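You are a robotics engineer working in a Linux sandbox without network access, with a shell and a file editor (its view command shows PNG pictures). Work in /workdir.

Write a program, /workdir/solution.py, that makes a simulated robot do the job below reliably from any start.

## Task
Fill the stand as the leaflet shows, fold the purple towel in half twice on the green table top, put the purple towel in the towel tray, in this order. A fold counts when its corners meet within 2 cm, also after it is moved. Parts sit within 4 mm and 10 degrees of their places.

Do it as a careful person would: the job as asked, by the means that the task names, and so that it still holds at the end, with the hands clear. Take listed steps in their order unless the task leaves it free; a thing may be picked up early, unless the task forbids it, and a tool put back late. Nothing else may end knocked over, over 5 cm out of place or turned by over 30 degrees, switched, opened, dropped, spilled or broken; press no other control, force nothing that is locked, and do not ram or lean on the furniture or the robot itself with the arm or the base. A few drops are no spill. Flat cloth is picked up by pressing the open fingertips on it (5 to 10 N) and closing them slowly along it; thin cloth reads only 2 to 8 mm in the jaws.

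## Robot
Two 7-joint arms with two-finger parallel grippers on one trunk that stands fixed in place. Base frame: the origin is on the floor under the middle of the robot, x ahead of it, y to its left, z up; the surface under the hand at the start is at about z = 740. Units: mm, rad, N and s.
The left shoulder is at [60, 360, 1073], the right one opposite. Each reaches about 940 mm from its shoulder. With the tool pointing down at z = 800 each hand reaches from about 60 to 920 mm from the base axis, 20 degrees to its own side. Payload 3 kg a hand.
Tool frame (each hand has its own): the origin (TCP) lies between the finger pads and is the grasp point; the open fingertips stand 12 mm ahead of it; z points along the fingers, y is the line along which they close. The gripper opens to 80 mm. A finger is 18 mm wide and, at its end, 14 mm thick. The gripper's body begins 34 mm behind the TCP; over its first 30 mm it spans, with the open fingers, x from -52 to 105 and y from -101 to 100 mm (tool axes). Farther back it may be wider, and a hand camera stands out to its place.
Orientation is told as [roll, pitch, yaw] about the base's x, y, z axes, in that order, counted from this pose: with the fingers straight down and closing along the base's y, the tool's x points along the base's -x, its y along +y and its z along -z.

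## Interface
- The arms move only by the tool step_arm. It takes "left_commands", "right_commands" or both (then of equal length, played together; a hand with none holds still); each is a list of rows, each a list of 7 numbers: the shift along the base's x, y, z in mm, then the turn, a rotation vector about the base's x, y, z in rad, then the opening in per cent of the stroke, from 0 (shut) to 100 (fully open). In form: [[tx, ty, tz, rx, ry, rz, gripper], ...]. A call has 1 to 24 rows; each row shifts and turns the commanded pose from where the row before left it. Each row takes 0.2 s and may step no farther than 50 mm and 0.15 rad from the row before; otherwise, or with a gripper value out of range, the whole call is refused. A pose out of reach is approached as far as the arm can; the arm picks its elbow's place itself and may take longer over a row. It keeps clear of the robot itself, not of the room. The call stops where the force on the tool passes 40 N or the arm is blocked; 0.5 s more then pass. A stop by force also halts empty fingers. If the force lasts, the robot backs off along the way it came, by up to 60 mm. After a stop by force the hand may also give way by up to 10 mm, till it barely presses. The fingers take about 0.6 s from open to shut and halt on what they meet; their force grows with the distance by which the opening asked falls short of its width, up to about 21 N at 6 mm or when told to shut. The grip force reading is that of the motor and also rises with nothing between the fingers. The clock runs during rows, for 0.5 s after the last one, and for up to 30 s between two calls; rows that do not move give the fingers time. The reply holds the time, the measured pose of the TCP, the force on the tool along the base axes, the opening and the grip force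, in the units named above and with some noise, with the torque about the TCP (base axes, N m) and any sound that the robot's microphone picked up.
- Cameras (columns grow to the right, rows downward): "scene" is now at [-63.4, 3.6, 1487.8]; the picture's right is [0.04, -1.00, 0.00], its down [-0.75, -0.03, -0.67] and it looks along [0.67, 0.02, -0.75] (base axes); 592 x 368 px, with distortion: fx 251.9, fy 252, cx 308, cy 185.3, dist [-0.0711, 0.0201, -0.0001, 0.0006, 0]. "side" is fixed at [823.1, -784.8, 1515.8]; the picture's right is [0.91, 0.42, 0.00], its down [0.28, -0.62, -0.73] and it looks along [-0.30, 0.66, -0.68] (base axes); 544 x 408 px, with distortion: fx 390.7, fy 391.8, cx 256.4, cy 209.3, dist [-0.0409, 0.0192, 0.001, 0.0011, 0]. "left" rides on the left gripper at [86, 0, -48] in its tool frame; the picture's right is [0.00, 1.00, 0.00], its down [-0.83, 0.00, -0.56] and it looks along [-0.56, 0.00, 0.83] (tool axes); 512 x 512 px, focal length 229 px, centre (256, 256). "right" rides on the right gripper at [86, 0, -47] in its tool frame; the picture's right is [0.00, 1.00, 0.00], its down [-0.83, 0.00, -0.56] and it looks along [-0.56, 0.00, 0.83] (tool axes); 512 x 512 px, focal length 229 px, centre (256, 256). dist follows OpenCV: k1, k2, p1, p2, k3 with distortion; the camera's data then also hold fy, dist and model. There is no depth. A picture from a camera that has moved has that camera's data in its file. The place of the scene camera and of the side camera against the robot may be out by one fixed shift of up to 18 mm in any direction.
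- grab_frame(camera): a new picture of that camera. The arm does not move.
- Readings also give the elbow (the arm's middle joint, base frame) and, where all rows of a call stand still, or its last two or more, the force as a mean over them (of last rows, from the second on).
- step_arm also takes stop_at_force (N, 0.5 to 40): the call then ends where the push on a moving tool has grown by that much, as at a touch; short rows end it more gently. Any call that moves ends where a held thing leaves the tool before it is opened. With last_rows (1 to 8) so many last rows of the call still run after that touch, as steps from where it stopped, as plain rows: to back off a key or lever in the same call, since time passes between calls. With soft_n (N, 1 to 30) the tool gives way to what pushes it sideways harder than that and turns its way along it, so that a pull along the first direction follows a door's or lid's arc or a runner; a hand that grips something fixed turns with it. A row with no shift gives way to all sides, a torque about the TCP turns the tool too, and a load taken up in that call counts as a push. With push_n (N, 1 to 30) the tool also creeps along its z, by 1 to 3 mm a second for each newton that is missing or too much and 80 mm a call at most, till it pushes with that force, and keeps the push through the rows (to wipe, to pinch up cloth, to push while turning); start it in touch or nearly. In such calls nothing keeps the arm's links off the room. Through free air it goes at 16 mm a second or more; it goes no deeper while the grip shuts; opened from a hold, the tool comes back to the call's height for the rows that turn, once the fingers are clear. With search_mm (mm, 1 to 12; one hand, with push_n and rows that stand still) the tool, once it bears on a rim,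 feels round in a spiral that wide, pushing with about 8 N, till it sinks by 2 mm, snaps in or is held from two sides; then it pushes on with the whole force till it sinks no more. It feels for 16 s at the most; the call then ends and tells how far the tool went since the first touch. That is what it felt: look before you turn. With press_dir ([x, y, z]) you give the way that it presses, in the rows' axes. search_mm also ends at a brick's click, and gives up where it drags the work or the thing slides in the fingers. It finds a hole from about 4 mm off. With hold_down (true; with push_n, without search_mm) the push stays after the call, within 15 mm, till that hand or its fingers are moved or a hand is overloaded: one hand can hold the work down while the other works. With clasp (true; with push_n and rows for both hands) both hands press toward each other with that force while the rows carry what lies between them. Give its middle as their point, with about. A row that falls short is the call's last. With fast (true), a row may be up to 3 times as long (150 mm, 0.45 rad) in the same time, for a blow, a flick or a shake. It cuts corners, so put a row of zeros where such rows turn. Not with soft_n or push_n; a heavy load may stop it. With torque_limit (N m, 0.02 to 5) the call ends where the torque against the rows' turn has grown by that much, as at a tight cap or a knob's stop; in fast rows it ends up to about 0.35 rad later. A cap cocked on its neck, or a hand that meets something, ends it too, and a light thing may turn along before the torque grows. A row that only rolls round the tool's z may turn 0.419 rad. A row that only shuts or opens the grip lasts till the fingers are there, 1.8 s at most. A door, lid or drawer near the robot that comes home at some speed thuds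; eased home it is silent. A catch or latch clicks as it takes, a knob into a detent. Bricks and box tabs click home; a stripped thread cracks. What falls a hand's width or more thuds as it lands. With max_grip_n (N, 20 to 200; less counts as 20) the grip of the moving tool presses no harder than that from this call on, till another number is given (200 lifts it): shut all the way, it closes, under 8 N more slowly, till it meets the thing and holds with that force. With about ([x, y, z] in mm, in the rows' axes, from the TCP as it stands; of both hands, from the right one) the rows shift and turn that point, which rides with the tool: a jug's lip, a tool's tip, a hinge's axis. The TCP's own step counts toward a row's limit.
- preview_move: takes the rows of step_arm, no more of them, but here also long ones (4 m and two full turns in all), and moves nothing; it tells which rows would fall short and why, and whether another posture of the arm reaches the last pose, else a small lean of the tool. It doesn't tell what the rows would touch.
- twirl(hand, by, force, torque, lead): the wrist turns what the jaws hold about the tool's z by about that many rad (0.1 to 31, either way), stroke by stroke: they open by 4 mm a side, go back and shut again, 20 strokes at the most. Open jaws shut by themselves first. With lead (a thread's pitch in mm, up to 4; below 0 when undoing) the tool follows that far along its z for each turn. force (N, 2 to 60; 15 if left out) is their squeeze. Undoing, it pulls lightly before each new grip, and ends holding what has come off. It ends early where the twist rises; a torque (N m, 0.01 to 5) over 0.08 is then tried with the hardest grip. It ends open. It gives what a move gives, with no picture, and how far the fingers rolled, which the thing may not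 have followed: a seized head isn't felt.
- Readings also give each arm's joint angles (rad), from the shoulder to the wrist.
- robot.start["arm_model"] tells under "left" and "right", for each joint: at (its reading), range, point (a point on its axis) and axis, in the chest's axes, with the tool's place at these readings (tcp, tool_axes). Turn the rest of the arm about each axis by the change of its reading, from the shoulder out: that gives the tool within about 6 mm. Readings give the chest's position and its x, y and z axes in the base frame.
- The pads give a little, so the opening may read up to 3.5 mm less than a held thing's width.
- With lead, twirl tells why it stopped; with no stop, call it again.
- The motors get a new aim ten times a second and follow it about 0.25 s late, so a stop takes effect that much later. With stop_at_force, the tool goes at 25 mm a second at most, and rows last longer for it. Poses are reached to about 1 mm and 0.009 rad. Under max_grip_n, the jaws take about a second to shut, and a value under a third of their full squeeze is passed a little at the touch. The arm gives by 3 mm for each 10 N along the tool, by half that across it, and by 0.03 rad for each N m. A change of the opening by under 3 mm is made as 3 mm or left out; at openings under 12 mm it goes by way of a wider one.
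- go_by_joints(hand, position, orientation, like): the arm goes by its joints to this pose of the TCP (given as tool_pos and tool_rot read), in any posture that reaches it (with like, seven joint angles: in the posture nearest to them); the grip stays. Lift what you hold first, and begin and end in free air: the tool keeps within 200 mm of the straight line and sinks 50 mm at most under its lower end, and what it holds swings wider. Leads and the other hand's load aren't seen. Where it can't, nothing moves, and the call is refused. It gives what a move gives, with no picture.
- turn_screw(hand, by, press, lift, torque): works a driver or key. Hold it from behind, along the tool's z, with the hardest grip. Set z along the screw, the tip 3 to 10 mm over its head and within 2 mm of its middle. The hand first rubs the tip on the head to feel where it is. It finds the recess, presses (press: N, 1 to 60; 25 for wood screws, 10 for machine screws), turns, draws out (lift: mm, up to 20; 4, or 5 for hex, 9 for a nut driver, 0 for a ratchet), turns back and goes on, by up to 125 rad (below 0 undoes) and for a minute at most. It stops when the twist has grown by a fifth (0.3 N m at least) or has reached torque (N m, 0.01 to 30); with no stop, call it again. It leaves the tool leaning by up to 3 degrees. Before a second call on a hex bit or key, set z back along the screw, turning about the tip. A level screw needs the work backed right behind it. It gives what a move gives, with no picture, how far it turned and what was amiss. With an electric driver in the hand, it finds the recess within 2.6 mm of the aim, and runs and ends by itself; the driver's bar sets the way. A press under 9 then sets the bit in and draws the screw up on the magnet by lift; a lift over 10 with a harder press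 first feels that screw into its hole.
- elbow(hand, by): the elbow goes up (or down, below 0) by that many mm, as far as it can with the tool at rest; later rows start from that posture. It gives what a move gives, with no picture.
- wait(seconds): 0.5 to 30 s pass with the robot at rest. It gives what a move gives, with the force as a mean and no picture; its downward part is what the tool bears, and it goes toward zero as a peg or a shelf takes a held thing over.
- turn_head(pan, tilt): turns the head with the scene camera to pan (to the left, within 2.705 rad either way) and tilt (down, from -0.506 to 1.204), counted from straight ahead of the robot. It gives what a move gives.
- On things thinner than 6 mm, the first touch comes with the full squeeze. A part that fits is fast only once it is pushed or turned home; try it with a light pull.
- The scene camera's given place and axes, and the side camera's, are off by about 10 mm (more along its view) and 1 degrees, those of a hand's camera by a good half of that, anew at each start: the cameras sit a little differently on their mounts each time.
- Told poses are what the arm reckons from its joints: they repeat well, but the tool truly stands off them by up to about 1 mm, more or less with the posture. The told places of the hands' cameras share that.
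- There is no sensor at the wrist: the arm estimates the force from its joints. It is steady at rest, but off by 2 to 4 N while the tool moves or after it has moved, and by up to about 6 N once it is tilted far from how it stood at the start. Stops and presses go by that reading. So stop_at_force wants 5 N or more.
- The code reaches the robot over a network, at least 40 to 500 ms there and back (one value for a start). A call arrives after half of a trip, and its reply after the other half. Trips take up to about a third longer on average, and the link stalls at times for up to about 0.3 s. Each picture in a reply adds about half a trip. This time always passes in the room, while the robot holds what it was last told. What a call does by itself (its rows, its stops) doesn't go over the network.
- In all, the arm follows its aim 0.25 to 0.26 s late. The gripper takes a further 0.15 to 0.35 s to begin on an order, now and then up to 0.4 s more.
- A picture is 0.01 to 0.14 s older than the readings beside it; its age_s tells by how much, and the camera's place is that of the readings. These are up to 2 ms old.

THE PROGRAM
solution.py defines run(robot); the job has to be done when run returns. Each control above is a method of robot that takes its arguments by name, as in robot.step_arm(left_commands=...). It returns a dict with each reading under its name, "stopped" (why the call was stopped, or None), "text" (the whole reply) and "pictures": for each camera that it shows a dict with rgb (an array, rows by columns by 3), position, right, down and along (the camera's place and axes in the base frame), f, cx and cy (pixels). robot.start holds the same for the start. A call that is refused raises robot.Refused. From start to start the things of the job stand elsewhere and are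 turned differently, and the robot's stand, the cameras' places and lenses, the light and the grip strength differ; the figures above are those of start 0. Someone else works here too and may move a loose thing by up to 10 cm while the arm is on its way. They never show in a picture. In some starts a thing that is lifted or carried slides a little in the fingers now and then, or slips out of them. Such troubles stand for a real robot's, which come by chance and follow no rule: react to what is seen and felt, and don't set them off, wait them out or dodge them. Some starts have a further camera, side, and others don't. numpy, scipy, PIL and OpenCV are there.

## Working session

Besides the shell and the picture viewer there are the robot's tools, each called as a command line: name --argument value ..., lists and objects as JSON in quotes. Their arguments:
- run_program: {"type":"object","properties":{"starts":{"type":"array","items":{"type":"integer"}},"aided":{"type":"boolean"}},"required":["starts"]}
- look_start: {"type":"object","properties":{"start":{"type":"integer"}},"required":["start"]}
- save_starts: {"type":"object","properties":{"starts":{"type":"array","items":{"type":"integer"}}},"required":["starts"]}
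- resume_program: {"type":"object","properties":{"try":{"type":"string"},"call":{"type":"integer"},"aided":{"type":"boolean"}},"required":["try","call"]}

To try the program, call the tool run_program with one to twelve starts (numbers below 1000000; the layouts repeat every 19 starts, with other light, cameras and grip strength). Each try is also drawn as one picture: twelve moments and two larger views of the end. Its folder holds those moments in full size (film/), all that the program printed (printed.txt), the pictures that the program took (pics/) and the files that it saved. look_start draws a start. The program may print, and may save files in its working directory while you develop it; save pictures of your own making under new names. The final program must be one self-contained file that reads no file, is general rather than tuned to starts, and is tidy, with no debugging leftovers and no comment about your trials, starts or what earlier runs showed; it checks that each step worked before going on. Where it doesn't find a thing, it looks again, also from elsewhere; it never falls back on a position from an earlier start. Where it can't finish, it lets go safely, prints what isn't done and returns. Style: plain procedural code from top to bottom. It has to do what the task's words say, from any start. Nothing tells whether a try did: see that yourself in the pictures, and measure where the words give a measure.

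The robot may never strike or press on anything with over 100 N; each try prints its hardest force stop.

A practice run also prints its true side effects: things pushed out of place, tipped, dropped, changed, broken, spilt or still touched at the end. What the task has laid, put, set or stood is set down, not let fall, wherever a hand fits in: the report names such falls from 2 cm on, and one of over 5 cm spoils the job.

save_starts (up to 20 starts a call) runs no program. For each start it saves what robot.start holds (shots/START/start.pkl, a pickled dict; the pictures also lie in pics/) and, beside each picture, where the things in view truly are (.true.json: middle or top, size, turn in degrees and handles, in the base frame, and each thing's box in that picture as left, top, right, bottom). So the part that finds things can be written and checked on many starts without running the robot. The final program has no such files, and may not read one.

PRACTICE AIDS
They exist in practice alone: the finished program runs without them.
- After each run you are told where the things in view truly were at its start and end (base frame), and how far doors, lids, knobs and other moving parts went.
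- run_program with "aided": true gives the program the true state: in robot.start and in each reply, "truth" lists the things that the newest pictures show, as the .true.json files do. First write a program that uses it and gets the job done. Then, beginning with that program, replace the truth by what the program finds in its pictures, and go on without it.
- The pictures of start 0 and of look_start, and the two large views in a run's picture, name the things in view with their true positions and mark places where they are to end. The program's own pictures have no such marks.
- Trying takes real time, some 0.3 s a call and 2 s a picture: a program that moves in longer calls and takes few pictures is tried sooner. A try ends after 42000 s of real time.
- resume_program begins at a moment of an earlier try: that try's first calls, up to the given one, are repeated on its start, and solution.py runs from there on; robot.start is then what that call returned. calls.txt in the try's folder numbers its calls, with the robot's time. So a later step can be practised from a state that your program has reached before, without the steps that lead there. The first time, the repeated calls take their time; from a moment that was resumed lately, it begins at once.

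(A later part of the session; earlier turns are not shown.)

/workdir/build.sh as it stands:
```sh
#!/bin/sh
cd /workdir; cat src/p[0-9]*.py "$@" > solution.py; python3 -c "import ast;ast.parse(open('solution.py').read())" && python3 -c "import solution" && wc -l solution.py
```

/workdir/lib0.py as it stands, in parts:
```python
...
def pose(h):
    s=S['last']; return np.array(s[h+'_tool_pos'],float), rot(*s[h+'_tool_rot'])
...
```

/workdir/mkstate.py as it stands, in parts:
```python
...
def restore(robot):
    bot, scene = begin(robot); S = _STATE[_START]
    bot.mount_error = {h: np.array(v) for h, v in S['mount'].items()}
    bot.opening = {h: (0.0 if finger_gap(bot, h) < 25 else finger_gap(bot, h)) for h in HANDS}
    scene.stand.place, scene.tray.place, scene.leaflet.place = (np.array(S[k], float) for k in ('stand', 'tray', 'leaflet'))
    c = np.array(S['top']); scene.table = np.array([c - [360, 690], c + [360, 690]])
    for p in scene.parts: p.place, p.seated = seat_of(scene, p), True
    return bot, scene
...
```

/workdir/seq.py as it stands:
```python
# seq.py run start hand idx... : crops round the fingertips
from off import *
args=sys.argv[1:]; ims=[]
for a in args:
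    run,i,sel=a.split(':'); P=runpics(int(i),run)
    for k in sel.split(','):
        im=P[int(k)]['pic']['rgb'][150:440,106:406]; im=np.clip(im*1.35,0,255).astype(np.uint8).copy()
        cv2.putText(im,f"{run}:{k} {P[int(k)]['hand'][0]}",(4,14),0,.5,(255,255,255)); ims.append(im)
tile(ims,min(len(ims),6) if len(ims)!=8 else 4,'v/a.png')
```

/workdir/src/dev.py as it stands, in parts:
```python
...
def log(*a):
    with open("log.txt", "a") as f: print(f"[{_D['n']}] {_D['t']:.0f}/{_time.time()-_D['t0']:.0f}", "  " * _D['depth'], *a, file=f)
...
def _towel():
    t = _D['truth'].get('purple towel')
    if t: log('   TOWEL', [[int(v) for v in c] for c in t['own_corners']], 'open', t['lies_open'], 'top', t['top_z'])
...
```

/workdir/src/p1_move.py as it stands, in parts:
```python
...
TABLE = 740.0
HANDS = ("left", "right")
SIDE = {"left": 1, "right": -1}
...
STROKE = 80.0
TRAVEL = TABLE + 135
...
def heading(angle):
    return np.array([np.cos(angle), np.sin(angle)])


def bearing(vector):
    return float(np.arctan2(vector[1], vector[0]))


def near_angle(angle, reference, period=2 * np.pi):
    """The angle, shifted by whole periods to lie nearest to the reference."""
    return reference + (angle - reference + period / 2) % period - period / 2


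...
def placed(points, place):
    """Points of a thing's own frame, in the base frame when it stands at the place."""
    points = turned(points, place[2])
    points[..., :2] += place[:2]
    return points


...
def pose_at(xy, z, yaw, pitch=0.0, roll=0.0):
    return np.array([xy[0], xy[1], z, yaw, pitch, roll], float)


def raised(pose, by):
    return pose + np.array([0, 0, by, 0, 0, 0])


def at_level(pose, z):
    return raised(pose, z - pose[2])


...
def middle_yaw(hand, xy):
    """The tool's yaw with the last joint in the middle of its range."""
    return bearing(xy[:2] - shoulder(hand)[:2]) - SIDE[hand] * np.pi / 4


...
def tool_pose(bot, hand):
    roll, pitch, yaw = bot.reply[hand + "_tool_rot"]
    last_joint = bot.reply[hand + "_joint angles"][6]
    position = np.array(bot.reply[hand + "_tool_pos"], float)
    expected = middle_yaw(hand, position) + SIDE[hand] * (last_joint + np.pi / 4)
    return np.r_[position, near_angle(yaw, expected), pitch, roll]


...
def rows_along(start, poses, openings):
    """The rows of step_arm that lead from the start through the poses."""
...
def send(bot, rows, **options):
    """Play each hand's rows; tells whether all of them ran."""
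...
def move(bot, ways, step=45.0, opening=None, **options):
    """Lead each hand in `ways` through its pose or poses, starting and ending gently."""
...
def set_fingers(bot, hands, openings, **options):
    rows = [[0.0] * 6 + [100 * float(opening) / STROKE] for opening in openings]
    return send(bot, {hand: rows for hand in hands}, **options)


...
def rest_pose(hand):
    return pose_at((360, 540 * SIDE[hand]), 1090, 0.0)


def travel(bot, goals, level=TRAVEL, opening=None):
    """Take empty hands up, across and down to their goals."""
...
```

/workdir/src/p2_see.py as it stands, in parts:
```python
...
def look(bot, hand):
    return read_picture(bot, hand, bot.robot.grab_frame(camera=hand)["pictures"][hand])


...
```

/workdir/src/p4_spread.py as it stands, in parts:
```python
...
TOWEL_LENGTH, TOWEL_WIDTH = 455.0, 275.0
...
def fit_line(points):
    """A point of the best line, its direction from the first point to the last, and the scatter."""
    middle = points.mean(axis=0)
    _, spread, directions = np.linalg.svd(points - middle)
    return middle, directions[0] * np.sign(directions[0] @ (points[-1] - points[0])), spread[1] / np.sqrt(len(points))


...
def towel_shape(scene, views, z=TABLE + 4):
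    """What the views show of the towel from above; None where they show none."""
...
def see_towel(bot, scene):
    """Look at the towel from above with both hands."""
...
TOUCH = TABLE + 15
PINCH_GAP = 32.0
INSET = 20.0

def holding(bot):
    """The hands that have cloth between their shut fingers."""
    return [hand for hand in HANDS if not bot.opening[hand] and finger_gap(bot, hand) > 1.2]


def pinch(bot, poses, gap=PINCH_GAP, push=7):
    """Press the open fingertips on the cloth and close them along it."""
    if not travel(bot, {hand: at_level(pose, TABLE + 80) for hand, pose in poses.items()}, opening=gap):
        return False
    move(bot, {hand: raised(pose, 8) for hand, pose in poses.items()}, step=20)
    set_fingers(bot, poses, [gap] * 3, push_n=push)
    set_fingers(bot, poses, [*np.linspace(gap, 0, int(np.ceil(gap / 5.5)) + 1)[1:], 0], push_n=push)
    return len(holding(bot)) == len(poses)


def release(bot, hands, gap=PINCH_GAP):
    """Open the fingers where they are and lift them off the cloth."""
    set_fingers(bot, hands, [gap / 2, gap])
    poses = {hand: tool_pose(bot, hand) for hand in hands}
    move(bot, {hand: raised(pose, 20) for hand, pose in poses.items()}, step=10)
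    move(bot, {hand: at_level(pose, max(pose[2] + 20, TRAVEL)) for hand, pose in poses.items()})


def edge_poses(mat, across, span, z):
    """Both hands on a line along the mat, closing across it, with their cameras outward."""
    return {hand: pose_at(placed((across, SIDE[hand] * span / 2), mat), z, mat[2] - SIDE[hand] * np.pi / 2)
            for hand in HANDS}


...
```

View /workdir/v/a.png

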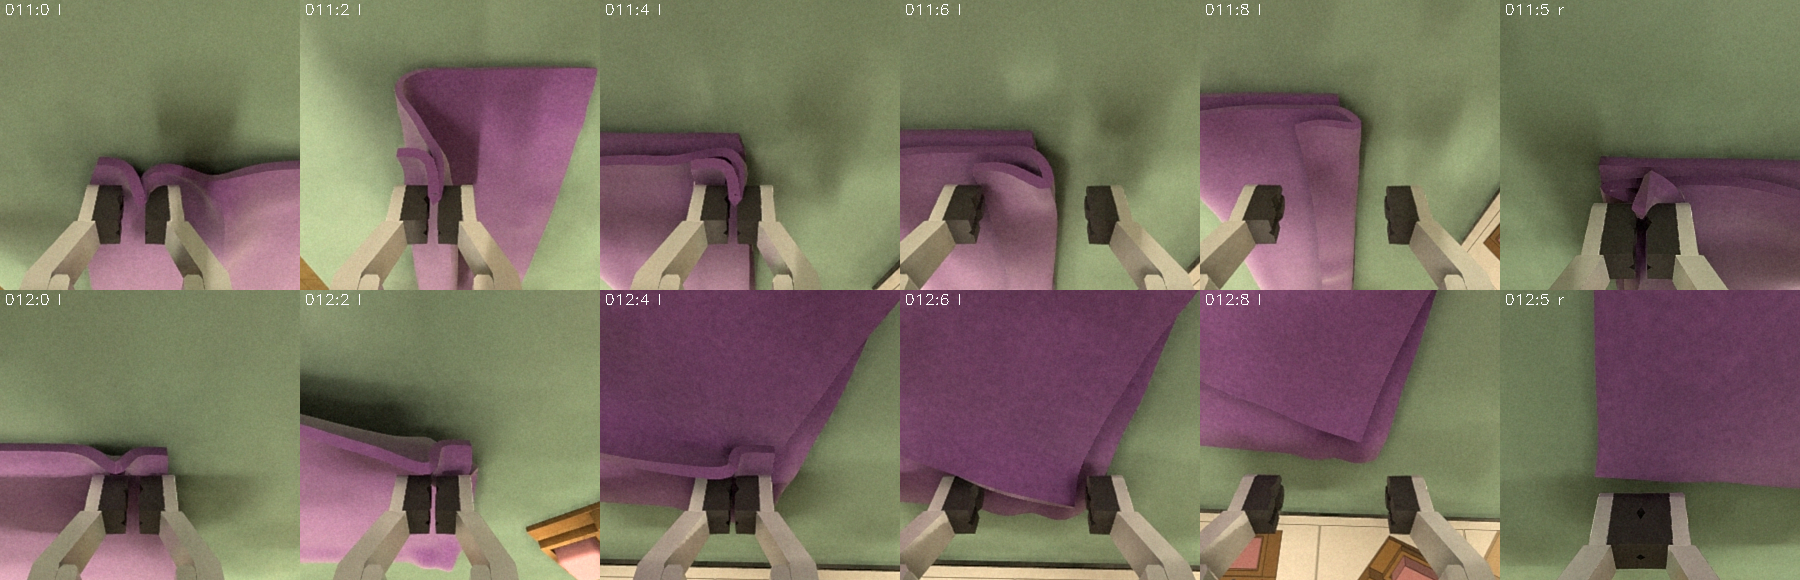

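```bash
cd /workdir
cat > src/p5_fold.py <<'E'
# ---------------------------------------------------------------- folding the towel
#
# The towel is held by an edge. A "front" is the place of such an edge: the middle of it, with x pointing away
# from the cloth. A grip tells for each hand where along the edge it pinches and how it is turned against the front.

HEM = 9.0


def extreme_corner(outline, direction):
    """The corner of the outline that lies farthest in the direction, sharpened by its two sides."""
    index = np.argmax(outline @ direction)
    (a, along_a, _), (b, along_b, _) = (fit_line(np.take(outline, index + way * np.arange(3, 13), axis=0, mode="wrap"))
                                        for way in (1, -1))
    meet = a + along_a * np.linalg.lstsq(np.c_[along_a, -along_b], b - a, rcond=None)[0][0]
    return meet if np.linalg.norm(meet - outline[index]) < 8 else outline[index]


def front_between(right, left):
    """The front of the edge between two corners, and its length."""
    return np.r_[(right + left) / 2, bearing(left - right) - np.pi / 2], np.linalg.norm(left - right)


def find_front(outlines, yaw):
    """The front that faces about this way, from the outlines that show its right and left corner."""
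    front, length = front_between(*(extreme_corner(outline, heading(yaw + way * np.pi / 4))
                                    for outline, way in zip(outlines, (-1, 1))))
    front[2] = near_angle(front[2], yaw)
    return front, length


def make_grip(hands, front, length, gap):
    """Two hands pinch near the corners with their cameras outward; one hand pinches in the middle."""
    holds = {}
    for hand in hands:
        along = SIDE[hand] * np.sign(np.cos(front[2])) * (length / 2 - INSET) * (len(hands) - 1)
        spot = placed((0, along), front)
        wanted = middle_yaw(hand, spot) if len(hands) == 2 else 0.0
        holds[hand] = (along, near_angle(front[2] + np.pi / 2, wanted, np.pi) - front[2])
    return SimpleNamespace(holds=holds, gap=gap, depth=HEM + gap)


def grip_poses(grip, front, back, height):
    """The hands' poses this far behind the front and this high over the table."""
    return {hand: pose_at(placed((-back, along), front), TABLE + height, front[2] + turn)
            for hand, (along, turn) in grip.holds.items()}


def lead(bot, grip, stations, step):
    """Carry the held edge through stations (front, back, height); tells whether it is still held."""
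    ways = {hand: [grip_poses(grip, *station)[hand] for station in stations] for hand in grip.holds}
    return move(bot, ways, step=step) and len(holding(bot)) == len(ways)


def take_edge(bot, grip, front, drop):
    """Pinch the edge and lift it until the cloth, which is this long, hangs free."""
    if not pinch(bot, grip_poses(grip, front, HEM + grip.gap / 2, TOUCH - TABLE), grip.gap):
        return False
    return lead(bot, grip, [(front, grip.depth, 70), (front, 0.6 * drop, drop + 5)], 30)


def see_front(bot, scene, grip, yaw):
    """The front of the end that lies on the table under the hands."""
    hands = sorted(grip.holds, key=lambda hand: grip.holds[hand][0])
    shapes = [towel_shape(scene, [look(bot, hand)], z=TABLE + 5) for hand in hands]
    return find_front([shapes[0].outline, shapes[-1].outline], yaw)[0]


def fold_held(bot, scene, grip, front, drop, thickness):
    """Lay the lower half of the hanging cloth down backward, then bring the held edge over its end."""
    touch = drop - grip.depth + 15
    if not lead(bot, grip, [(front, -50, touch + 45), (front, 0, touch), (front, 0.36 * drop, 0.42 * drop)], 25):
        return False
    front = see_front(bot, scene, grip, front[2])
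    log("front", front); _towel()
    if not lead(bot, grip, [(front, grip.depth + 30, thickness + 60)], 15):
        return False
    front = see_front(bot, scene, grip, front[2])
    log("front", front); _towel()
    return lead(bot, grip, [(front, grip.depth - 4, thickness + 22)], 10)


def lay_held(bot, grip, front, drop, floor):
    """Lay the hanging cloth down flat, with the held edge at the front."""
    touch = floor + drop - grip.depth + 15
    return lead(bot, grip, [(front, drop + 25, touch + 40), (front, drop, touch), (front, 0.5 * drop, floor + 0.4 * drop),
                            (front, grip.depth - 4, floor + 22)], 20)


E
python3 - <<'E'
s=open('/workdir/src/p4_spread.py').read()
a=s.index('def pinch('); b=s.index('def edge_poses')
s=s[:a]+'''def pinch(bot, poses, gap=PINCH_GAP, push=7):
    """Press the open fingertips on the cloth and close them along it."""
    if not travel(bot, {hand: at_level(pose, TABLE + 70) for hand, pose in poses.items()}, opening=gap):
        return False
    move(bot, {hand: raised(pose, 8 + 0.4 * (gap - PINCH_GAP)) for hand, pose in poses.items()}, step=15, max_grip_n=200)
    set_fingers(bot, poses, [gap] * 4, push_n=push)
    if not set_fingers(bot, poses, [*np.arange(gap - 3.6, 11, -3.6), 0], push_n=push):
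        set_fingers(bot, poses, [0])
    return len(holding(bot)) == len(poses)


def release(bot, hands):
    """Open the fingers where they are and lift them off the cloth."""
    set_fingers(bot, hands, [STROKE])
    poses = {hand: tool_pose(bot, hand) for hand in hands}
    move(bot, {hand: [raised(pose, 20), at_level(pose, max(pose[2] + 20, TRAVEL))] for hand, pose in poses.items()},
         step=25)


'''+s[b:]
s=s.replace("PINCH_GAP = 32.0\nINSET = 20.0","PINCH_GAP = 36.0\nINSET = 18.0")
open('/workdir/src/p4_spread.py','w').write(s)
E
cat > src/exp.py <<'E'

def _pics(bot, hands):
    for h in hands: look(bot, h)
    _towel()
_release = release
def release(bot, hands):
    _pics(bot, hands); _release(bot, hands); _pics(bot, hands)
_pinch = pinch
def pinch(bot, poses, *a, **k):
    r = _pinch(bot, poses, *a, **k); _pics(bot, poses); return r
_take = take_edge
def take_edge(bot, grip, *a):
    r = _take(bot, grip, *a); _pics(bot, grip.holds); return r

def dev_run(robot):
    bot, scene = restore(robot)
    scene.towel = np.array([[560., 0, 750]])
    towel = towel_shape(scene, [look(bot, h) for h in HANDS]); _towel()
    front, length = find_front([towel.outline] * 2, np.pi); log('front', front, length)
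    grip = make_grip(HANDS, front, length, PINCH_GAP)
    take_edge(bot, grip, front, TOWEL_WIDTH) and fold_held(bot, scene, grip, np.array([490, -10, np.pi]), TOWEL_WIDTH, 6)
    release(bot, HANDS)
    towel = see_towel(bot, scene)
    front, length = find_front([towel.outline] * 2, -np.pi / 2); log('front', front, length)
    grip = make_grip(["right"], front, length, 44)
    travel(bot, {"left": rest_pose("left")})
    take_edge(bot, grip, front, TOWEL_LENGTH) and fold_held(bot, scene, grip, np.array([550, -130, -np.pi / 2]), TOWEL_LENGTH, 14)
    release(bot, ["right"])
    towel = see_towel(bot, scene)
E
./build.sh src/dev.py src/state.py src/exp.py
```

```text
1469 solution.py
```

resume_program --try "009_start2" --call 145 --aided true

```text
start 2: the program ran to its end; ended at 347 s after 48 calls; force stops 0; side effects: none; picture: runs/013_start2/film.png
truly, at the start (base frame, mm): guest stand middle [627.0, 390.0, 751.0], turned 35.0 degrees; guest beaker middle [691.0, 15.0, 778.0], turned -153.0 degrees; small shampoo bottle middle [539.0, 35.0, 778.0], turned -157.0 degrees; small bath foam bottle middle [491.0, 101.0, 778.0], turned -105.0 degrees; small lotion bottle middle [565.0, 182.0, 778.0], turned -109.0 degrees; guest soap middle [444.0, 198.0, 751.0], turned 31.0 degrees; purple towel middle [632.0, -106.0, 763.0], its own corners [[521.0, -160.0, 743.0], [632.0, -199.0, 767.0], [789.0, -146.0, 743.0], [570.0, -166.0, 793.0]], 26% lying open; green table top top [715.0, -100.0, 740.0], turned -90.0 degrees; towel tray top [603.0, -534.0, 744.0], turned -117.0 degrees; towel tray middle [603.0, -534.0, 752.0], turned -117.0 degrees
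truly, at the end (base frame, mm): guest stand middle [628.0, 390.0, 751.0], turned 34.0 degrees; guest beaker middle [593.0, 443.0, 784.0], turned -118.0 degrees; small shampoo bottle middle [597.0, 360.0, 784.0], turned -167.0 degrees; small bath foam bottle middle [633.0, 384.0, 784.0], turned -114.0 degrees; small lotion bottle middle [668.0, 408.0, 784.0], turned -36.0 degrees; guest soap middle [667.0, 336.0, 757.0], turned 34.0 degrees; purple towel middle [563.0, -60.0, 757.0], its own corners [[523.0, -141.0, 772.0], [502.0, -137.0, 749.0], [483.0, -161.0, 743.0], [481.0, -101.0, 743.0]], 26% lying open; green table top top [715.0, -100.0, 740.0], turned -90.0 degrees; towel tray top [603.0, -534.0, 744.0], turned -117.0 degrees; guest stand leaflet middle [912.0, 212.0, 873.0], turned -97.0 degrees
```

```bash
cd /workdir; cat > sl.sh <<'E'
#!/bin/sh
grep "TOWEL\|front\|STOP\|rect\|Error\|$3" runs/$1_start$2/log.txt | sed -e 's/  */ /g' -e "s/'//g" -e 's/stopped in row \([0-9]*\) ([a-z ]*): /r\1 /' | cut -c1-${4:-190}
E
chmod +x sl.sh; ./sl.sh 013 2 push_n; grep -c " pic " runs/013_start2/log.txt
```

```text
[2] 270/4 TOWEL [[407, -232, 743], [681, -239, 748], [678, 175, 743], [434, 224, 743]] open 0.98 top 757.0
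[2] 270/4 front [422.33 -3.27 3.09] 455.70235931263556
[5] 278/21 . 4 {push_n: 7} l [460.4, 204.9, 755.8] [-1.62 -0.01 0. ] F[-1.3, -1.0, 5.1] g36.2 r [438.8, -214.5, 759.7] [ 1.52 -0. 0. ] F[-0.5, 0.5, 2.0] g36.0 
[6] 286/67 . 7 {push_n: 7} l [460.7, 204.6, 755.7] [-1.63 -0.01 0. ] F[1.1, -2.8, 7.8] g4.9 r [439.2, -214.4, 756.8] [ 1.51 -0.01 0. ] F[-0.6, -0.1, 6.5] g4.9 
[8] 286/73 TOWEL [[424, -233, 742], [669, -242, 747], [689, 212, 743], [447, 223, 742]] open 0.96 top 757.0
[11] 289/97 TOWEL [[563, -236, 993], [584, -234, 777], [584, 217, 779], [585, 217, 993]] open 0.18 top 1016.0
[14] 294/135 front [484.54 -5.32 3.19]
[14] 294/135 TOWEL [[578, -236, 829], [496, -233, 743], [476, 221, 747], [575, 219, 830]] open 0.49 top 854.0
[17] 297/159 front [484.74 -4.93 3.19]
[17] 297/159 TOWEL [[559, -227, 779], [496, -233, 743], [476, 221, 747], [536, 226, 780]] open 0.51 top 805.0
[20] 300/186 TOWEL [[525, -228, 748], [486, -231, 743], [472, 218, 744], [500, 224, 748]] open 0.51 top 780.0
[24] 304/220 TOWEL [[552, -227, 749], [487, -231, 743], [472, 218, 744], [477, 210, 749]] open 0.51 top 790.0
[27] 309/231 TOWEL [[552, -227, 749], [487, -231, 743], [472, 218, 744], [477, 210, 749]] open 0.51 top 790.0
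[27] 309/231 rect [547.83 -1.93 0.04] [136.42 451.65] 8.1
[27] 309/231 front [ 560.84 -225.67 -1.53] 138.9703180302666
[31] 318/257 . 4 {push_n: 7} r [559.8, -194.5, 761.6] [0.04 0. 0. ] F[-0.1, 0.4, 4.0] g44.1 
[32] 322/277 . 10 {push_n: 7} r [559.9, -194.1, 761.2] [0.04 0. 0. ] F[0.7, 0.0, 6.6] g8.4 
[33] 322/279 TOWEL [[542, -200, 745], [491, -232, 743], [472, 208, 744], [480, 200, 749]] open 0.49 top 784.0
[35] 326/311 TOWEL [[531, 42, 1181], [482, 20, 1152], [491, 82, 770], [485, 90, 780]] open 0.07 top 1214.0
[38] 333/352 front [ 546.04 -178.21 -1.84]
[38] 333/352 TOWEL [[533, 30, 913], [485, 8, 884], [483, -160, 743], [481, -100, 743]] open 0.27 top 947.0
[40] 337/380 front [ 540.28 -175.88 -1.82]
[40] 337/380 TOWEL [[549, -98, 797], [505, -120, 766], [483, -160, 743], [481, -100, 743]] open 0.27 top 823.0
[42] 339/406 TOWEL [[535, -129, 761], [502, -138, 749], [482, -161, 743], [481, -101, 743]] open 0.25 top 789.0
[45] 343/431 TOWEL [[523, -141, 772], [502, -137, 749], [483, -161, 743], [481, -101, 743]] open 0.26 top 785.0
[48] 346/438 TOWEL [[523, -141, 772], [502, -137, 749], [483, -161, 743], [481, -101, 743]] open 0.26 top 785.0
[48] 346/438 rect [560.76 -64.43 -0.03] [153.69 208.58] 19.1
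24
```

```bash
cd /workdir && python3 seq.py 013:2:2,4,6,8,10,12,3,5,7,9,11,13 && cp v/a.png v/b.png && python3 seq.py 013:2:16,17,18,19,20,21
```

```text
(no output)
```

View /workdir/v/b.png

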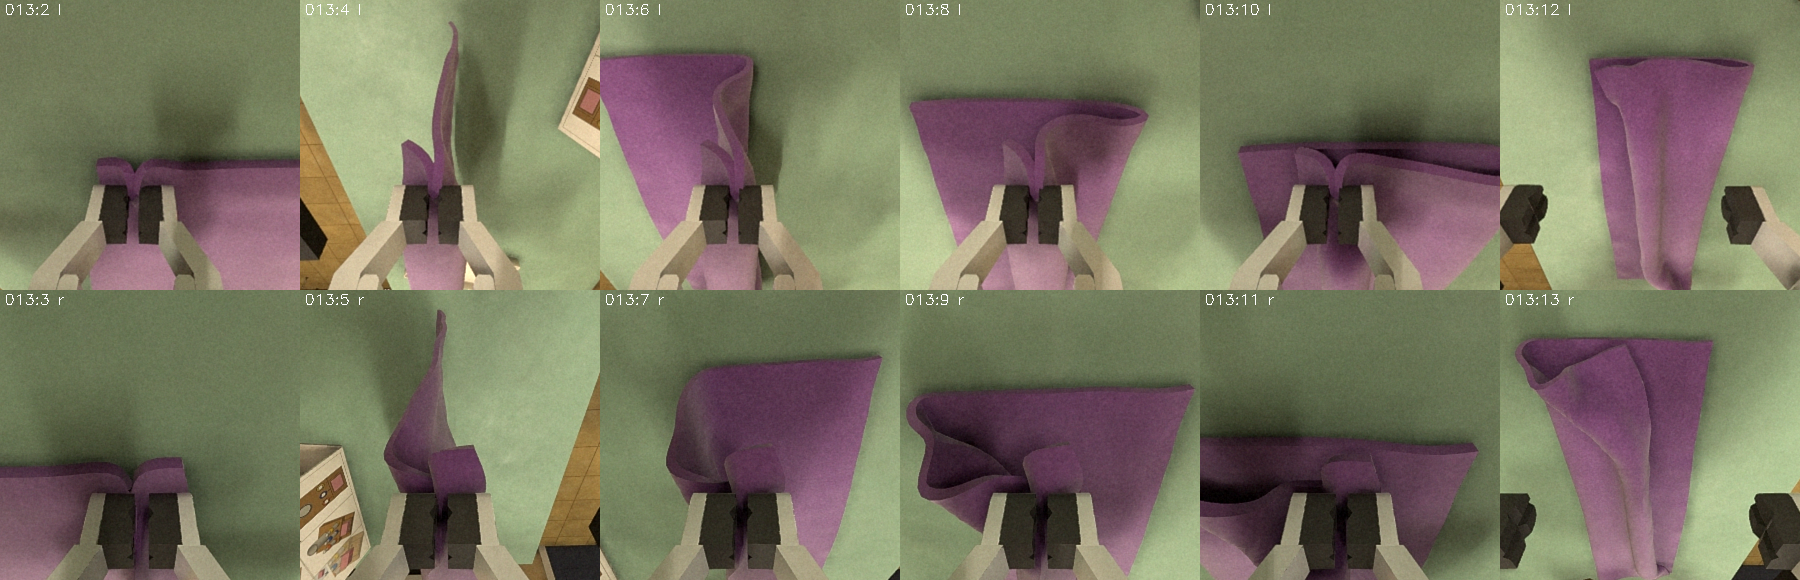

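View /workdir/v/a.png

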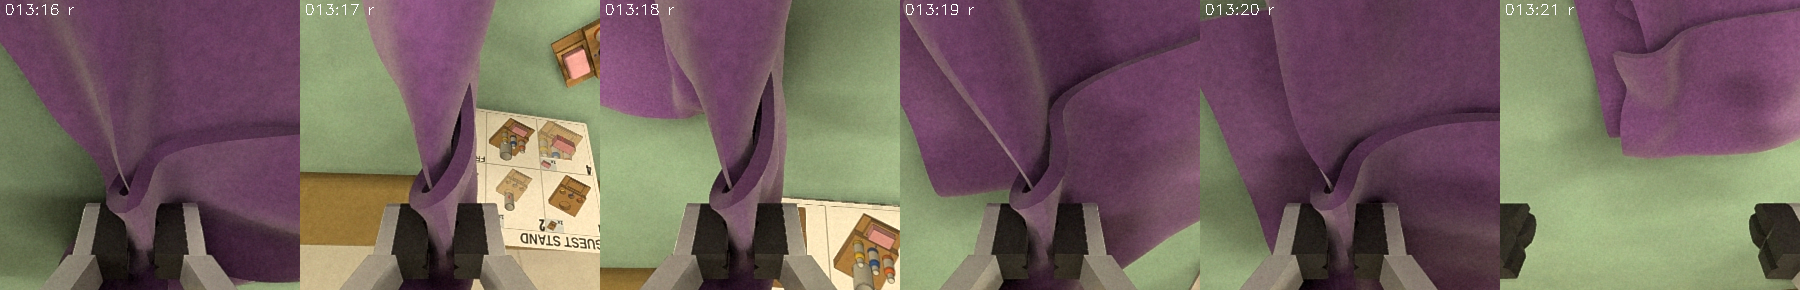

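```bash
cd /workdir && cat > src/exp.py <<'E'

def _pics(bot, hands):
    for h in hands: look(bot, h)
    _towel()

def _open(bot, grip, front, back, height, to, shift, n=4, **k):
    gaps = np.linspace(4, to, n + 1)[1:]
    rows = {h: rows_along(tool_pose(bot, h), [grip_poses(grip, front, back - shift * (g - 4), height)[h] for g in gaps], gaps) for h in grip.holds}
    send(bot, rows, **k)

def dev_run(robot):
    global INSET, HEM
    bot, scene = restore(robot)
    INSET, gap, HEM, pull, mode = {14: (10, 36, 9, 2, 'shift'), 15: (18, 36, 9, 4, 'press'), 16: (13, 44, 6, 3, 'high')}[_TRY]
    front, length = front_between(np.array([434., 224]), np.array([407., -232]))
    front[2] = near_angle(front[2], np.pi)
    grip = make_grip(HANDS, front, length, gap)
    pinch(bot, grip_poses(grip, front, HEM + grip.gap / 2, TOUCH - TABLE), grip.gap); _pics(bot, HANDS)
    grip.holds = {h: (a + np.sign(a) * pull, t) for h, (a, t) in grip.holds.items()}
    drop = 275; touch = drop - grip.depth + 15
    front = np.array([490, -10, np.pi])
    lead(bot, grip, [(front, 0, 70), (front, 0, 200), (front, -50, touch + 45)], 35); _pics(bot, HANDS)
    lead(bot, grip, [(front, 0, touch), (front, 0.36 * drop, 0.42 * drop), (front, grip.depth + 30, 66)], 25)
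    front = see_front(bot, scene, grip, front[2]); log('front', front); _towel()
    back = grip.depth - 4; height = {'shift': 26, 'press': 24, 'high': 36}[mode]
    lead(bot, grip, [(front, back, height)], 12); _pics(bot, HANDS)
    if mode == 'press':
        set_fingers(bot, HANDS, [0] * 3, push_n=5); height = tool_pose(bot, 'left')[2] - TABLE
    _open(bot, grip, front, back, height, gap + 6, 0.5, 8); _pics(bot, HANDS)
    move(bot, {h: [raised(tool_pose(bot, h), 20), raised(tool_pose(bot, h), 140)] for h in HANDS}, step=30); _pics(bot, HANDS)
E
./build.sh src/dev.py src/state.py src/exp.py
```

```text
1470 solution.py
```

resume_program --try "009_start2" --call 145 --aided true

```text
start 2: the program ran to its end; ended at 300 s after 21 calls; force stops 0; side effects: none; picture: runs/014_start2/film.png
truly, at the start (base frame, mm): guest stand middle [627.0, 390.0, 751.0], turned 35.0 degrees; guest beaker middle [691.0, 15.0, 778.0], turned -153.0 degrees; small shampoo bottle middle [539.0, 35.0, 778.0], turned -157.0 degrees; small bath foam bottle middle [491.0, 101.0, 778.0], turned -105.0 degrees; small lotion bottle middle [565.0, 182.0, 778.0], turned -109.0 degrees; guest soap middle [444.0, 198.0, 751.0], turned 31.0 degrees; purple towel middle [632.0, -106.0, 763.0], its own corners [[521.0, -160.0, 743.0], [632.0, -199.0, 767.0], [789.0, -146.0, 743.0], [570.0, -166.0, 793.0]], 26% lying open; green table top top [715.0, -100.0, 740.0], turned -90.0 degrees; towel tray top [603.0, -534.0, 744.0], turned -117.0 degrees; towel tray middle [603.0, -534.0, 752.0], turned -117.0 degrees
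truly, at the end (base frame, mm): guest stand middle [628.0, 390.0, 751.0], turned 34.0 degrees; guest beaker middle [593.0, 443.0, 784.0], turned -118.0 degrees; small shampoo bottle middle [597.0, 360.0, 784.0], turned -167.0 degrees; small bath foam bottle middle [633.0, 384.0, 784.0], turned -114.0 degrees; small lotion bottle middle [668.0, 408.0, 784.0], turned -36.0 degrees; guest soap middle [667.0, 336.0, 757.0], turned 34.0 degrees; purple towel middle [547.0, -8.0, 743.0], its own corners [[400.0, -225.0, 743.0], [667.0, -243.0, 747.0], [690.0, 212.0, 743.0], [421.0, 222.0, 743.0]], 99% lying open; green table top top [715.0, -100.0, 740.0], turned -90.0 degrees; towel tray top [603.0, -534.0, 744.0], turned -117.0 degrees; towel tray middle [603.0, -534.0, 752.0], turned -117.0 degrees
```

resume_program --try "009_start2" --call 145 --aided true

```text
start 2: the program ran to its end; ended at 303 s after 22 calls; force stops 0; side effects: none; picture: runs/015_start2/film.png
truly, at the start (base frame, mm): guest stand middle [627.0, 390.0, 751.0], turned 35.0 degrees; guest beaker middle [691.0, 15.0, 778.0], turned -153.0 degrees; small shampoo bottle middle [539.0, 35.0, 778.0], turned -157.0 degrees; small bath foam bottle middle [491.0, 101.0, 778.0], turned -105.0 degrees; small lotion bottle middle [565.0, 182.0, 778.0], turned -109.0 degrees; guest soap middle [444.0, 198.0, 751.0], turned 31.0 degrees; purple towel middle [632.0, -106.0, 763.0], its own corners [[521.0, -160.0, 743.0], [632.0, -199.0, 767.0], [789.0, -146.0, 743.0], [570.0, -166.0, 793.0]], 26% lying open; green table top top [715.0, -100.0, 740.0], turned -90.0 degrees; towel tray top [603.0, -534.0, 744.0], turned -117.0 degrees; towel tray middle [603.0, -534.0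, 752.0], turned -117.0 degrees
truly, at the end (base frame, mm): guest stand middle [628.0, 390.0, 751.0], turned 34.0 degrees; guest beaker middle [593.0, 443.0, 784.0], turned -118.0 degrees; small shampoo bottle middle [597.0, 360.0, 784.0], turned -167.0 degrees; small bath foam bottle middle [633.0, 384.0, 784.0], turned -114.0 degrees; small lotion bottle middle [668.0, 408.0, 784.0], turned -36.0 degrees; guest soap middle [667.0, 336.0, 757.0], turned 34.0 degrees; purple towel middle [561.0, -3.0, 747.0], its own corners [[541.0, -232.0, 747.0], [499.0, -228.0, 743.0], [481.0, 213.0, 746.0], [498.0, 202.0, 749.0]], 51% lying open; green table top top [715.0, -100.0, 740.0], turned -90.0 degrees; towel tray top [603.0, -534.0, 744.0], turned -117.0 degrees; towel tray middle [603.0, -534.0, 752.0], turned -117.0 degrees; guest stand leaflet middle [912.0, 212.0, 873.0], turned -97.0 degrees
```

resume_program --try "009_start2" --call 145 --aided true

```text
start 2: the program ran to its end; ended at 291 s after 12 calls; force stops 0; side effects: guest towel is still touched; picture: runs/016_start2/film.png
truly, at the start (base frame, mm): guest stand middle [627.0, 390.0, 751.0], turned 35.0 degrees; guest beaker middle [691.0, 15.0, 778.0], turned -153.0 degrees; small shampoo bottle middle [539.0, 35.0, 778.0], turned -157.0 degrees; small bath foam bottle middle [491.0, 101.0, 778.0], turned -105.0 degrees; small lotion bottle middle [565.0, 182.0, 778.0], turned -109.0 degrees; guest soap middle [444.0, 198.0, 751.0], turned 31.0 degrees; purple towel middle [632.0, -106.0, 763.0], its own corners [[521.0, -160.0, 743.0], [632.0, -199.0, 767.0], [789.0, -146.0, 743.0], [570.0, -166.0, 793.0]], 26% lying open; green table top top [715.0, -100.0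, 740.0], turned -90.0 degrees; towel tray top [603.0, -534.0, 744.0], turned -117.0 degrees; towel tray middle [603.0, -534.0, 752.0], turned -117.0 degrees
truly, at the end (base frame, mm): guest stand middle [628.0, 390.0, 751.0], turned 34.0 degrees; guest beaker middle [593.0, 443.0, 784.0], turned -118.0 degrees; small shampoo bottle middle [597.0, 360.0, 784.0], turned -167.0 degrees; small bath foam bottle middle [633.0, 384.0, 784.0], turned -114.0 degrees; small lotion bottle middle [668.0, 408.0, 784.0], turned -36.0 degrees; guest soap middle [667.0, 336.0, 757.0], turned 34.0 degrees; purple towel middle [511.0, 103.0, 753.0], its own corners [[355.0, -79.0, 743.0], [633.0, -62.0, 747.0], [428.0, 186.0, 744.0], [564.0, 222.0, 779.0]], 55% lying open; green table top top [715.0, -100.0, 740.0], turned -90.0 degrees; towel tray top [603.0, -534.0, 744.0], turned -117.0 degrees; towel tray middle [603.0, -534.0, 752.0], turned -117.0 degrees; guest stand leaflet middle [912.0, 212.0, 873.0], turned -97.0 degrees
Traceback (most recent call last):
  File "solution.py", line 1422, in run
    try: (globals().get('dev_run') or _run)(_Proxy(robot))
         ~~~~~~~~~~~~~~~~~~~~~~~~~~~~~~~~~~^^^^^^^^^^^^^^^
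  File "solution.py", line 1464, in dev_run
    front = see_front(bot, scene, grip, front[2]); log('front', front); _towel()
  File "solution.py", line 1284, in see_front
    return find_front([shapes[0].outline, shapes[-1].outline], yaw)[0]
                                          ^^^^^^^^^^^^^^^^^^
AttributeError: 'NoneType' object has no attribute 'outline'
```

```bash
cd /workdir; for r in 014 015 016; do ./sl.sh $r 2 "7 {push_n\|10 {push\|\. 8 " 170; done; sed -i 's/tile(ims,min(len(ims),6) if len(ims)!=8 else 4/tile([cv2.resize(i,None,fx=.7,fy=.7,interpolation=cv2.INTER_AREA) for i in ims] if len(ims)>12 else ims,8 if len(ims)>12 else min(len(ims),6) if len(ims)!=8 else 4/' seq.py; python3 seq.py 014:2:2,6,8,10,3,7,9,11 015:2:2,6,8,10,3,7,9,11 016:2:2,6,8,10,3,7,9,11
```

```text
[6] 282/43 TOWEL [[422, -232, 742], [667, -243, 747], [690, 212, 743], [444, 225, 742]] open 0.95 top 753.0
[9] 286/56 TOWEL [[400, -225, 743], [667, -243, 747], [690, 212, 743], [421, 222, 743]] open 0.99 top 747.0
[12] 290/68 front [422.69 -0.44 3.14]
[12] 290/68 TOWEL [[400, -225, 743], [667, -243, 747], [690, 212, 743], [421, 222, 743]] open 0.99 top 747.0
[15] 294/83 TOWEL [[400, -225, 743], [667, -243, 747], [690, 212, 743], [421, 222, 743]] open 0.99 top 747.0
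[16] 296/96 . 8 l [445.8, 219.8, 766.5] [-1.58 -0. 0. ] F[0.4, -0.5, 1.0] g42.0 r [443.9, -220.1, 765.7] [1.56 0. 0. ] F[-0.5, -0.7, 1.4] g41.5 
[18] 296/98 TOWEL [[400, -225, 743], [667, -243, 747], [690, 212, 743], [421, 222, 743]] open 0.99 top 747.0
[21] 299/105 TOWEL [[400, -225, 743], [667, -243, 747], [690, 212, 743], [421, 222, 743]] open 0.99 top 747.0
[6] 285/91 TOWEL [[431, -230, 741], [668, -243, 747], [690, 212, 743], [447, 224, 742]] open 0.95 top 757.0
[9] 288/119 TOWEL [[438, -239, 1009], [453, -235, 789], [430, 218, 787], [425, 220, 1000]] open 0.11 top 1027.0
[12] 293/146 front [492.52 -7.26 3.16]
[12] 293/146 TOWEL [[564, -238, 786], [497, -236, 743], [489, 219, 747], [552, 220, 778]] open 0.51 top 804.0
[15] 295/166 TOWEL [[536, -234, 745], [500, -230, 743], [485, 209, 753], [516, 212, 749]] open 0.51 top 764.0
[17] 300/190 . 8 l [511.4, 208.2, 762.4] [-1.55 0. 0. ] F[0.4, -1.6, 1.7] g42.3 r [518.1, -221.1, 763.5] [ 1.59 -0. 0. ] F[2.0, -0.7, 1.8] g42.0 
[19] 300/195 TOWEL [[542, -233, 745], [499, -228, 743], [480, 213, 746], [500, 204, 749]] open 0.51 top 764.0
[22] 302/206 TOWEL [[541, -232, 747], [499, -228, 743], [481, 213, 746], [498, 202, 749]] open 0.51 top 766.0
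[6] 283/57 TOWEL [[406, -231, 743], [675, -242, 747], [687, 213, 743], [448, 223, 742]] open 0.98 top 759.0
[9] 286/79 TOWEL [[355, -78, 743], [633, -62, 747], [374, 204, 795], [428, 223, 994]] open 0.55 top 1024.0
 front = see_front(bot, scene, grip, front[2]); log(front, front); _towel()
 File "solution.py", line 1284, in see_front
 return find_front([shapes[0].outline, shapes[-1].outline], yaw)[0]
AttributeError: NoneType object has no attribute outlineTraceback (most recent call last):
  File "/workdir/seq.py", line 7, in <module>
    im=P[int(k)]['pic']['rgb'][150:440,106:406]; im=np.clip(im*1.35,0,255).astype(np.uint8).copy()
       ~^^^^^^^^
IndexError: list index out of range
```

View /workdir/v/a.png

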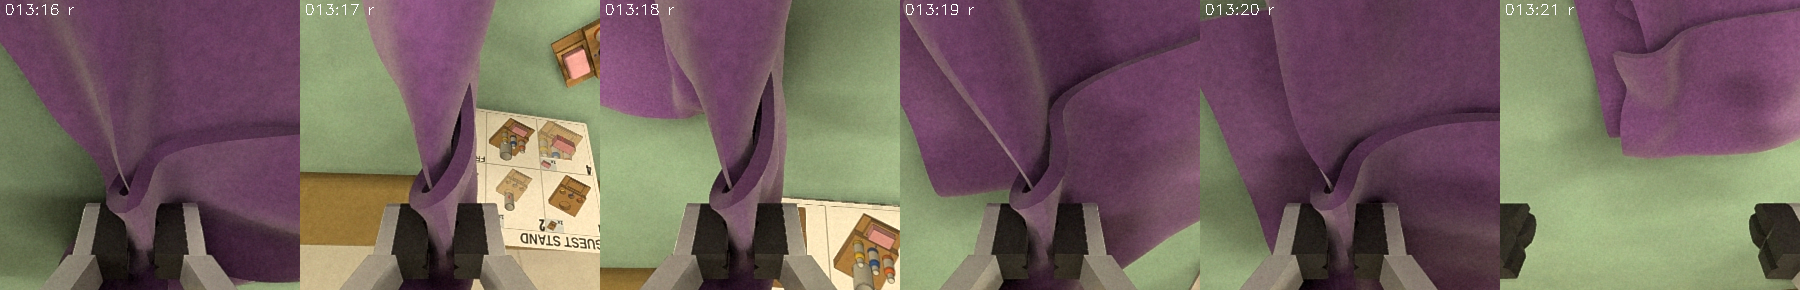

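```bash
cd /workdir && for r in 014 015 016; do grep "push_n\|STOP\|^\[7\]" runs/${r}_start2/log.txt | sed -e 's/  */ /g' -e "s/'//g" | cut -c1-210; done; python3 seq.py 014:2:0,1 015:2:0,1 016:2:0,1 015:2:2,6,8,10 015:2:3,7,9,11
```

```text
[3] 278/17 . 4 {push_n: 7} l [461.3, 212.1, 756.1] [-1.63 -0.01 0. ] F[-1.1, -0.5, 4.1] g36.2 r [434.9, -224.3, 759.7] [ 1.51 -0. 0. ] F[-1.8, 1.0, 3.1] g36.0 
[4] 282/39 . 7 {push_n: 7} l [461.4, 211.8, 756.0] [-1.63 -0. 0. ] F[0.6, -1.5, 6.8] g0.0 r [435.0, -223.5, 756.8] [ 1.51 -0.01 0. ] F[-0.2, -0.4, 6.6] g0.0 
[7] 286/53 . 11 l [439.1, 211.5, 1027.6] [-1.57 -0. -0. ] F[0.3, -0.1, 0.7] g0.0 r [439.9, -231.2, 1028.0] [1.57 0. 0. ] F[1.6, 0.4, 2.2] g0.0 
[3] 278/24 . 4 {push_n: 7} l [459.9, 203.8, 756.2] [-1.63 0. 0. ] F[-0.4, 0.1, 4.0] g36.2 r [434.9, -216.0, 758.7] [ 1.51 -0. 0. ] F[-1.1, 1.1, 3.0] g36.0 
[4] 285/84 . 7 {push_n: 7} l [460.2, 203.7, 755.9] [-1.63 -0.01 0. ] F[-0.5, -2.0, 7.1] g4.9 r [435.1, -215.5, 757.6] [ 1.51 -0. -0.01] F[1.2, -0.1, 6.9] g4.1 
[7] 288/115 . 11 l [438.9, 204.1, 1028.1] [-1.57 0.01 -0. ] F[0.3, -3.3, -1.1] g4.6 r [440.0, -224.9, 1028.8] [1.57 0. 0.01] F[2.5, 2.9, 2.5] g3.8 
[16] 297/177 . 3 {push_n: 5} l [529.7, 208.2, 763.8] [-1.56 -0.01 0. ] F[-1.5, -3.2, 3.6] g4.6 r [536.3, -220.7, 765.5] [ 1.58 0. -0.01] F[1.0, 1.7, 5.8] g4.1 
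[3] 278/24 . 4 {push_n: 7} l [461.6, 209.2, 757.0] [-1.63 -0. 0. ] F[0.3, -0.9, 1.9] g44.1 r [435.7, -220.6, 762.7] [ 1.51 -0. 0. ] F[-1.2, 0.4, 3.1] g44.1 
[4] 283/51 . 10 {push_n: 7} l [461.6, 208.9, 755.7] [-1.63 0. 0.01] F[1.9, -1.4, 5.8] g4.6 r [435.9, -220.3, 756.8] [ 1.51 -0.01 0. ] F[-1.6, -0.5, 7.6] g0.0 
[7] 286/72 . 11 l [439.2, 209.1, 1021.8] [-1.57 0. -0.01] F[1.2, -1.4, -1.3] g4.3 r [439.7, -228.8, 1024.0] [ 1.57 0. -0. ] F[-0.4, -1.5, 1.2] g0.0 
```

View /workdir/v/a.png

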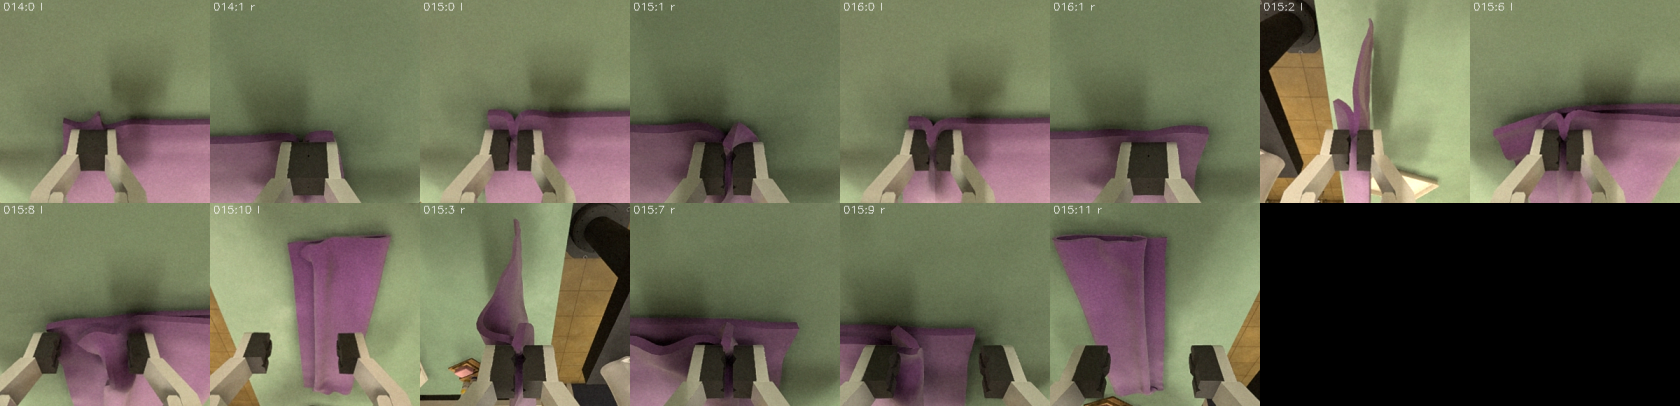

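```bash
cd /workdir
cat > src/exp.py <<'E'

def _pics(bot, hands):
    for h in hands: look(bot, h)
    _towel()

def _slide(bot, shifts, gaps, **k):
    n = len(gaps)
    return send(bot, {h: [[float(s[0] / n), float(s[1] / n), 0, 0, 0, 0, 100 * float(g) / STROKE] for g in gaps] for h, s in shifts.items()}, **k)

def _pinch(bot, poses, gap, shifts, push=7):
    travel(bot, {h: at_level(p, TABLE + 60) for h, p in poses.items()}, opening=gap)
    move(bot, {h: raised(p, 1) for h, p in poses.items()}, step=15, max_grip_n=200)
    set_fingers(bot, poses, [gap] * 5, push_n=push)
    _slide(bot, shifts, [*np.arange(gap - 3.6, 5, -3.6), 0], push_n=push)
    set_fingers(bot, poses, [0], push_n=push)

def dev_run(robot):
    bot, scene = restore(robot)
    c = {"right": np.array([407., -232]), "left": np.array([434., 224])}
    yaw = bearing(c["left"] - c["right"]) - np.pi / 2
    mat = np.r_[(c["left"] + c["right"]) / 2 + 137 * heading(yaw), yaw]
    Y = heading(yaw + np.pi / 2)
    def go(P, *way, **k):
        return move(bot, {h: [P(*w)[h] for w in way] for h in HANDS}, **k)
    if _TRY in (17, 18):
        gap, flap, b = 38, 10, 20
        pitch = {17: 0.0, 18: 0.55}[_TRY]
        def P(across, z, half=228.5 - flap - gap, pitch=0.0):
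            return {h: pose_at(placed((across, SIDE[h] * half), mat), z, yaw, pitch) for h in HANDS}
        _pinch(bot, P(-137 + b, TOUCH, 228.5 - flap - gap / 2), gap, {h: -SIDE[h] * Y * (gap / 2 - 2) for h in HANDS}); _pics(bot, HANDS)
        r = 137 - b; half = 228.5 - flap - gap + 2
        arc = [(-r * np.cos(t), TOUCH + 8 + 10 * t / np.pi + 0.8 * r * np.sin(t), half, pitch * t / np.pi) for t in np.linspace(0, np.pi, 9)]
        go(P, *arc[1:5], step=20); _pics(bot, HANDS)
        go(P, *arc[5:], step=20); _pics(bot, HANDS)
        _slide(bot, {h: SIDE[h] * Y * (gap / 2) for h in HANDS}, np.linspace(4, gap + 8, 7)[1:]); _pics(bot, HANDS)
    else:
        gap = 38
        def P(across, z): return edge_poses(mat, across, 457 - 44, z)
        _pinch(bot, P(0, TOUCH), gap, {h: np.zeros(2) for h in HANDS}); _pics(bot, HANDS)
        go(P, (0, TABLE + 150), (90, TABLE + 160), step=25); _pics(bot, HANDS)
        go(P, (60, TABLE + 135), (0, TABLE + 110), (-70, TABLE + 50), (-100, TABLE + 28), step=20); _pics(bot, HANDS)
        _slide(bot, {h: -heading(yaw) * 15 for h in HANDS}, np.linspace(4, gap + 8, 5)[1:]); _pics(bot, HANDS)
    move(bot, {h: [raised(tool_pose(bot, h), 20), raised(tool_pose(bot, h), 140)] for h in HANDS}, step=30); _pics(bot, HANDS)
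E
./build.sh src/dev.py src/state.py src/exp.py
```

```text
1483 solution.py
```

resume_program --try "009_start2" --call 145 --aided true

```text
start 2: the program ran to its end; ended at 293 s after 19 calls; force stops 0; side effects: none; picture: runs/017_start2/film.png
truly, at the start (base frame, mm): guest stand middle [627.0, 390.0, 751.0], turned 35.0 degrees; guest beaker middle [691.0, 15.0, 778.0], turned -153.0 degrees; small shampoo bottle middle [539.0, 35.0, 778.0], turned -157.0 degrees; small bath foam bottle middle [491.0, 101.0, 778.0], turned -105.0 degrees; small lotion bottle middle [565.0, 182.0, 778.0], turned -109.0 degrees; guest soap middle [444.0, 198.0, 751.0], turned 31.0 degrees; purple towel middle [632.0, -106.0, 763.0], its own corners [[521.0, -160.0, 743.0], [632.0, -199.0, 767.0], [789.0, -146.0, 743.0], [570.0, -166.0, 793.0]], 26% lying open; green table top top [715.0, -100.0, 740.0], turned -90.0 degrees; towel tray top [603.0, -534.0, 744.0], turned -117.0 degrees; towel tray middle [603.0, -534.0, 752.0], turned -117.0 degrees
truly, at the end (base frame, mm): guest stand middle [628.0, 390.0, 751.0], turned 34.0 degrees; guest beaker middle [593.0, 443.0, 784.0], turned -118.0 degrees; small shampoo bottle middle [597.0, 360.0, 784.0], turned -167.0 degrees; small bath foam bottle middle [633.0, 384.0, 784.0], turned -114.0 degrees; small lotion bottle middle [668.0, 408.0, 784.0], turned -36.0 degrees; guest soap middle [667.0, 336.0, 757.0], turned 34.0 degrees; purple towel middle [651.0, -7.0, 749.0], its own corners [[639.0, -228.0, 763.0], [679.0, -235.0, 743.0], [688.0, 193.0, 743.0], [660.0, 198.0, 769.0]], 42% lying open; green table top top [715.0, -100.0, 740.0], turned -90.0 degrees; towel tray top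 [603.0, -534.0, 744.0], turned -117.0 degrees; guest stand leaflet middle [912.0, 212.0, 873.0], turned -97.0 degrees; towel tray middle [603.0, -534.0, 752.0], turned -117.0 degrees
```

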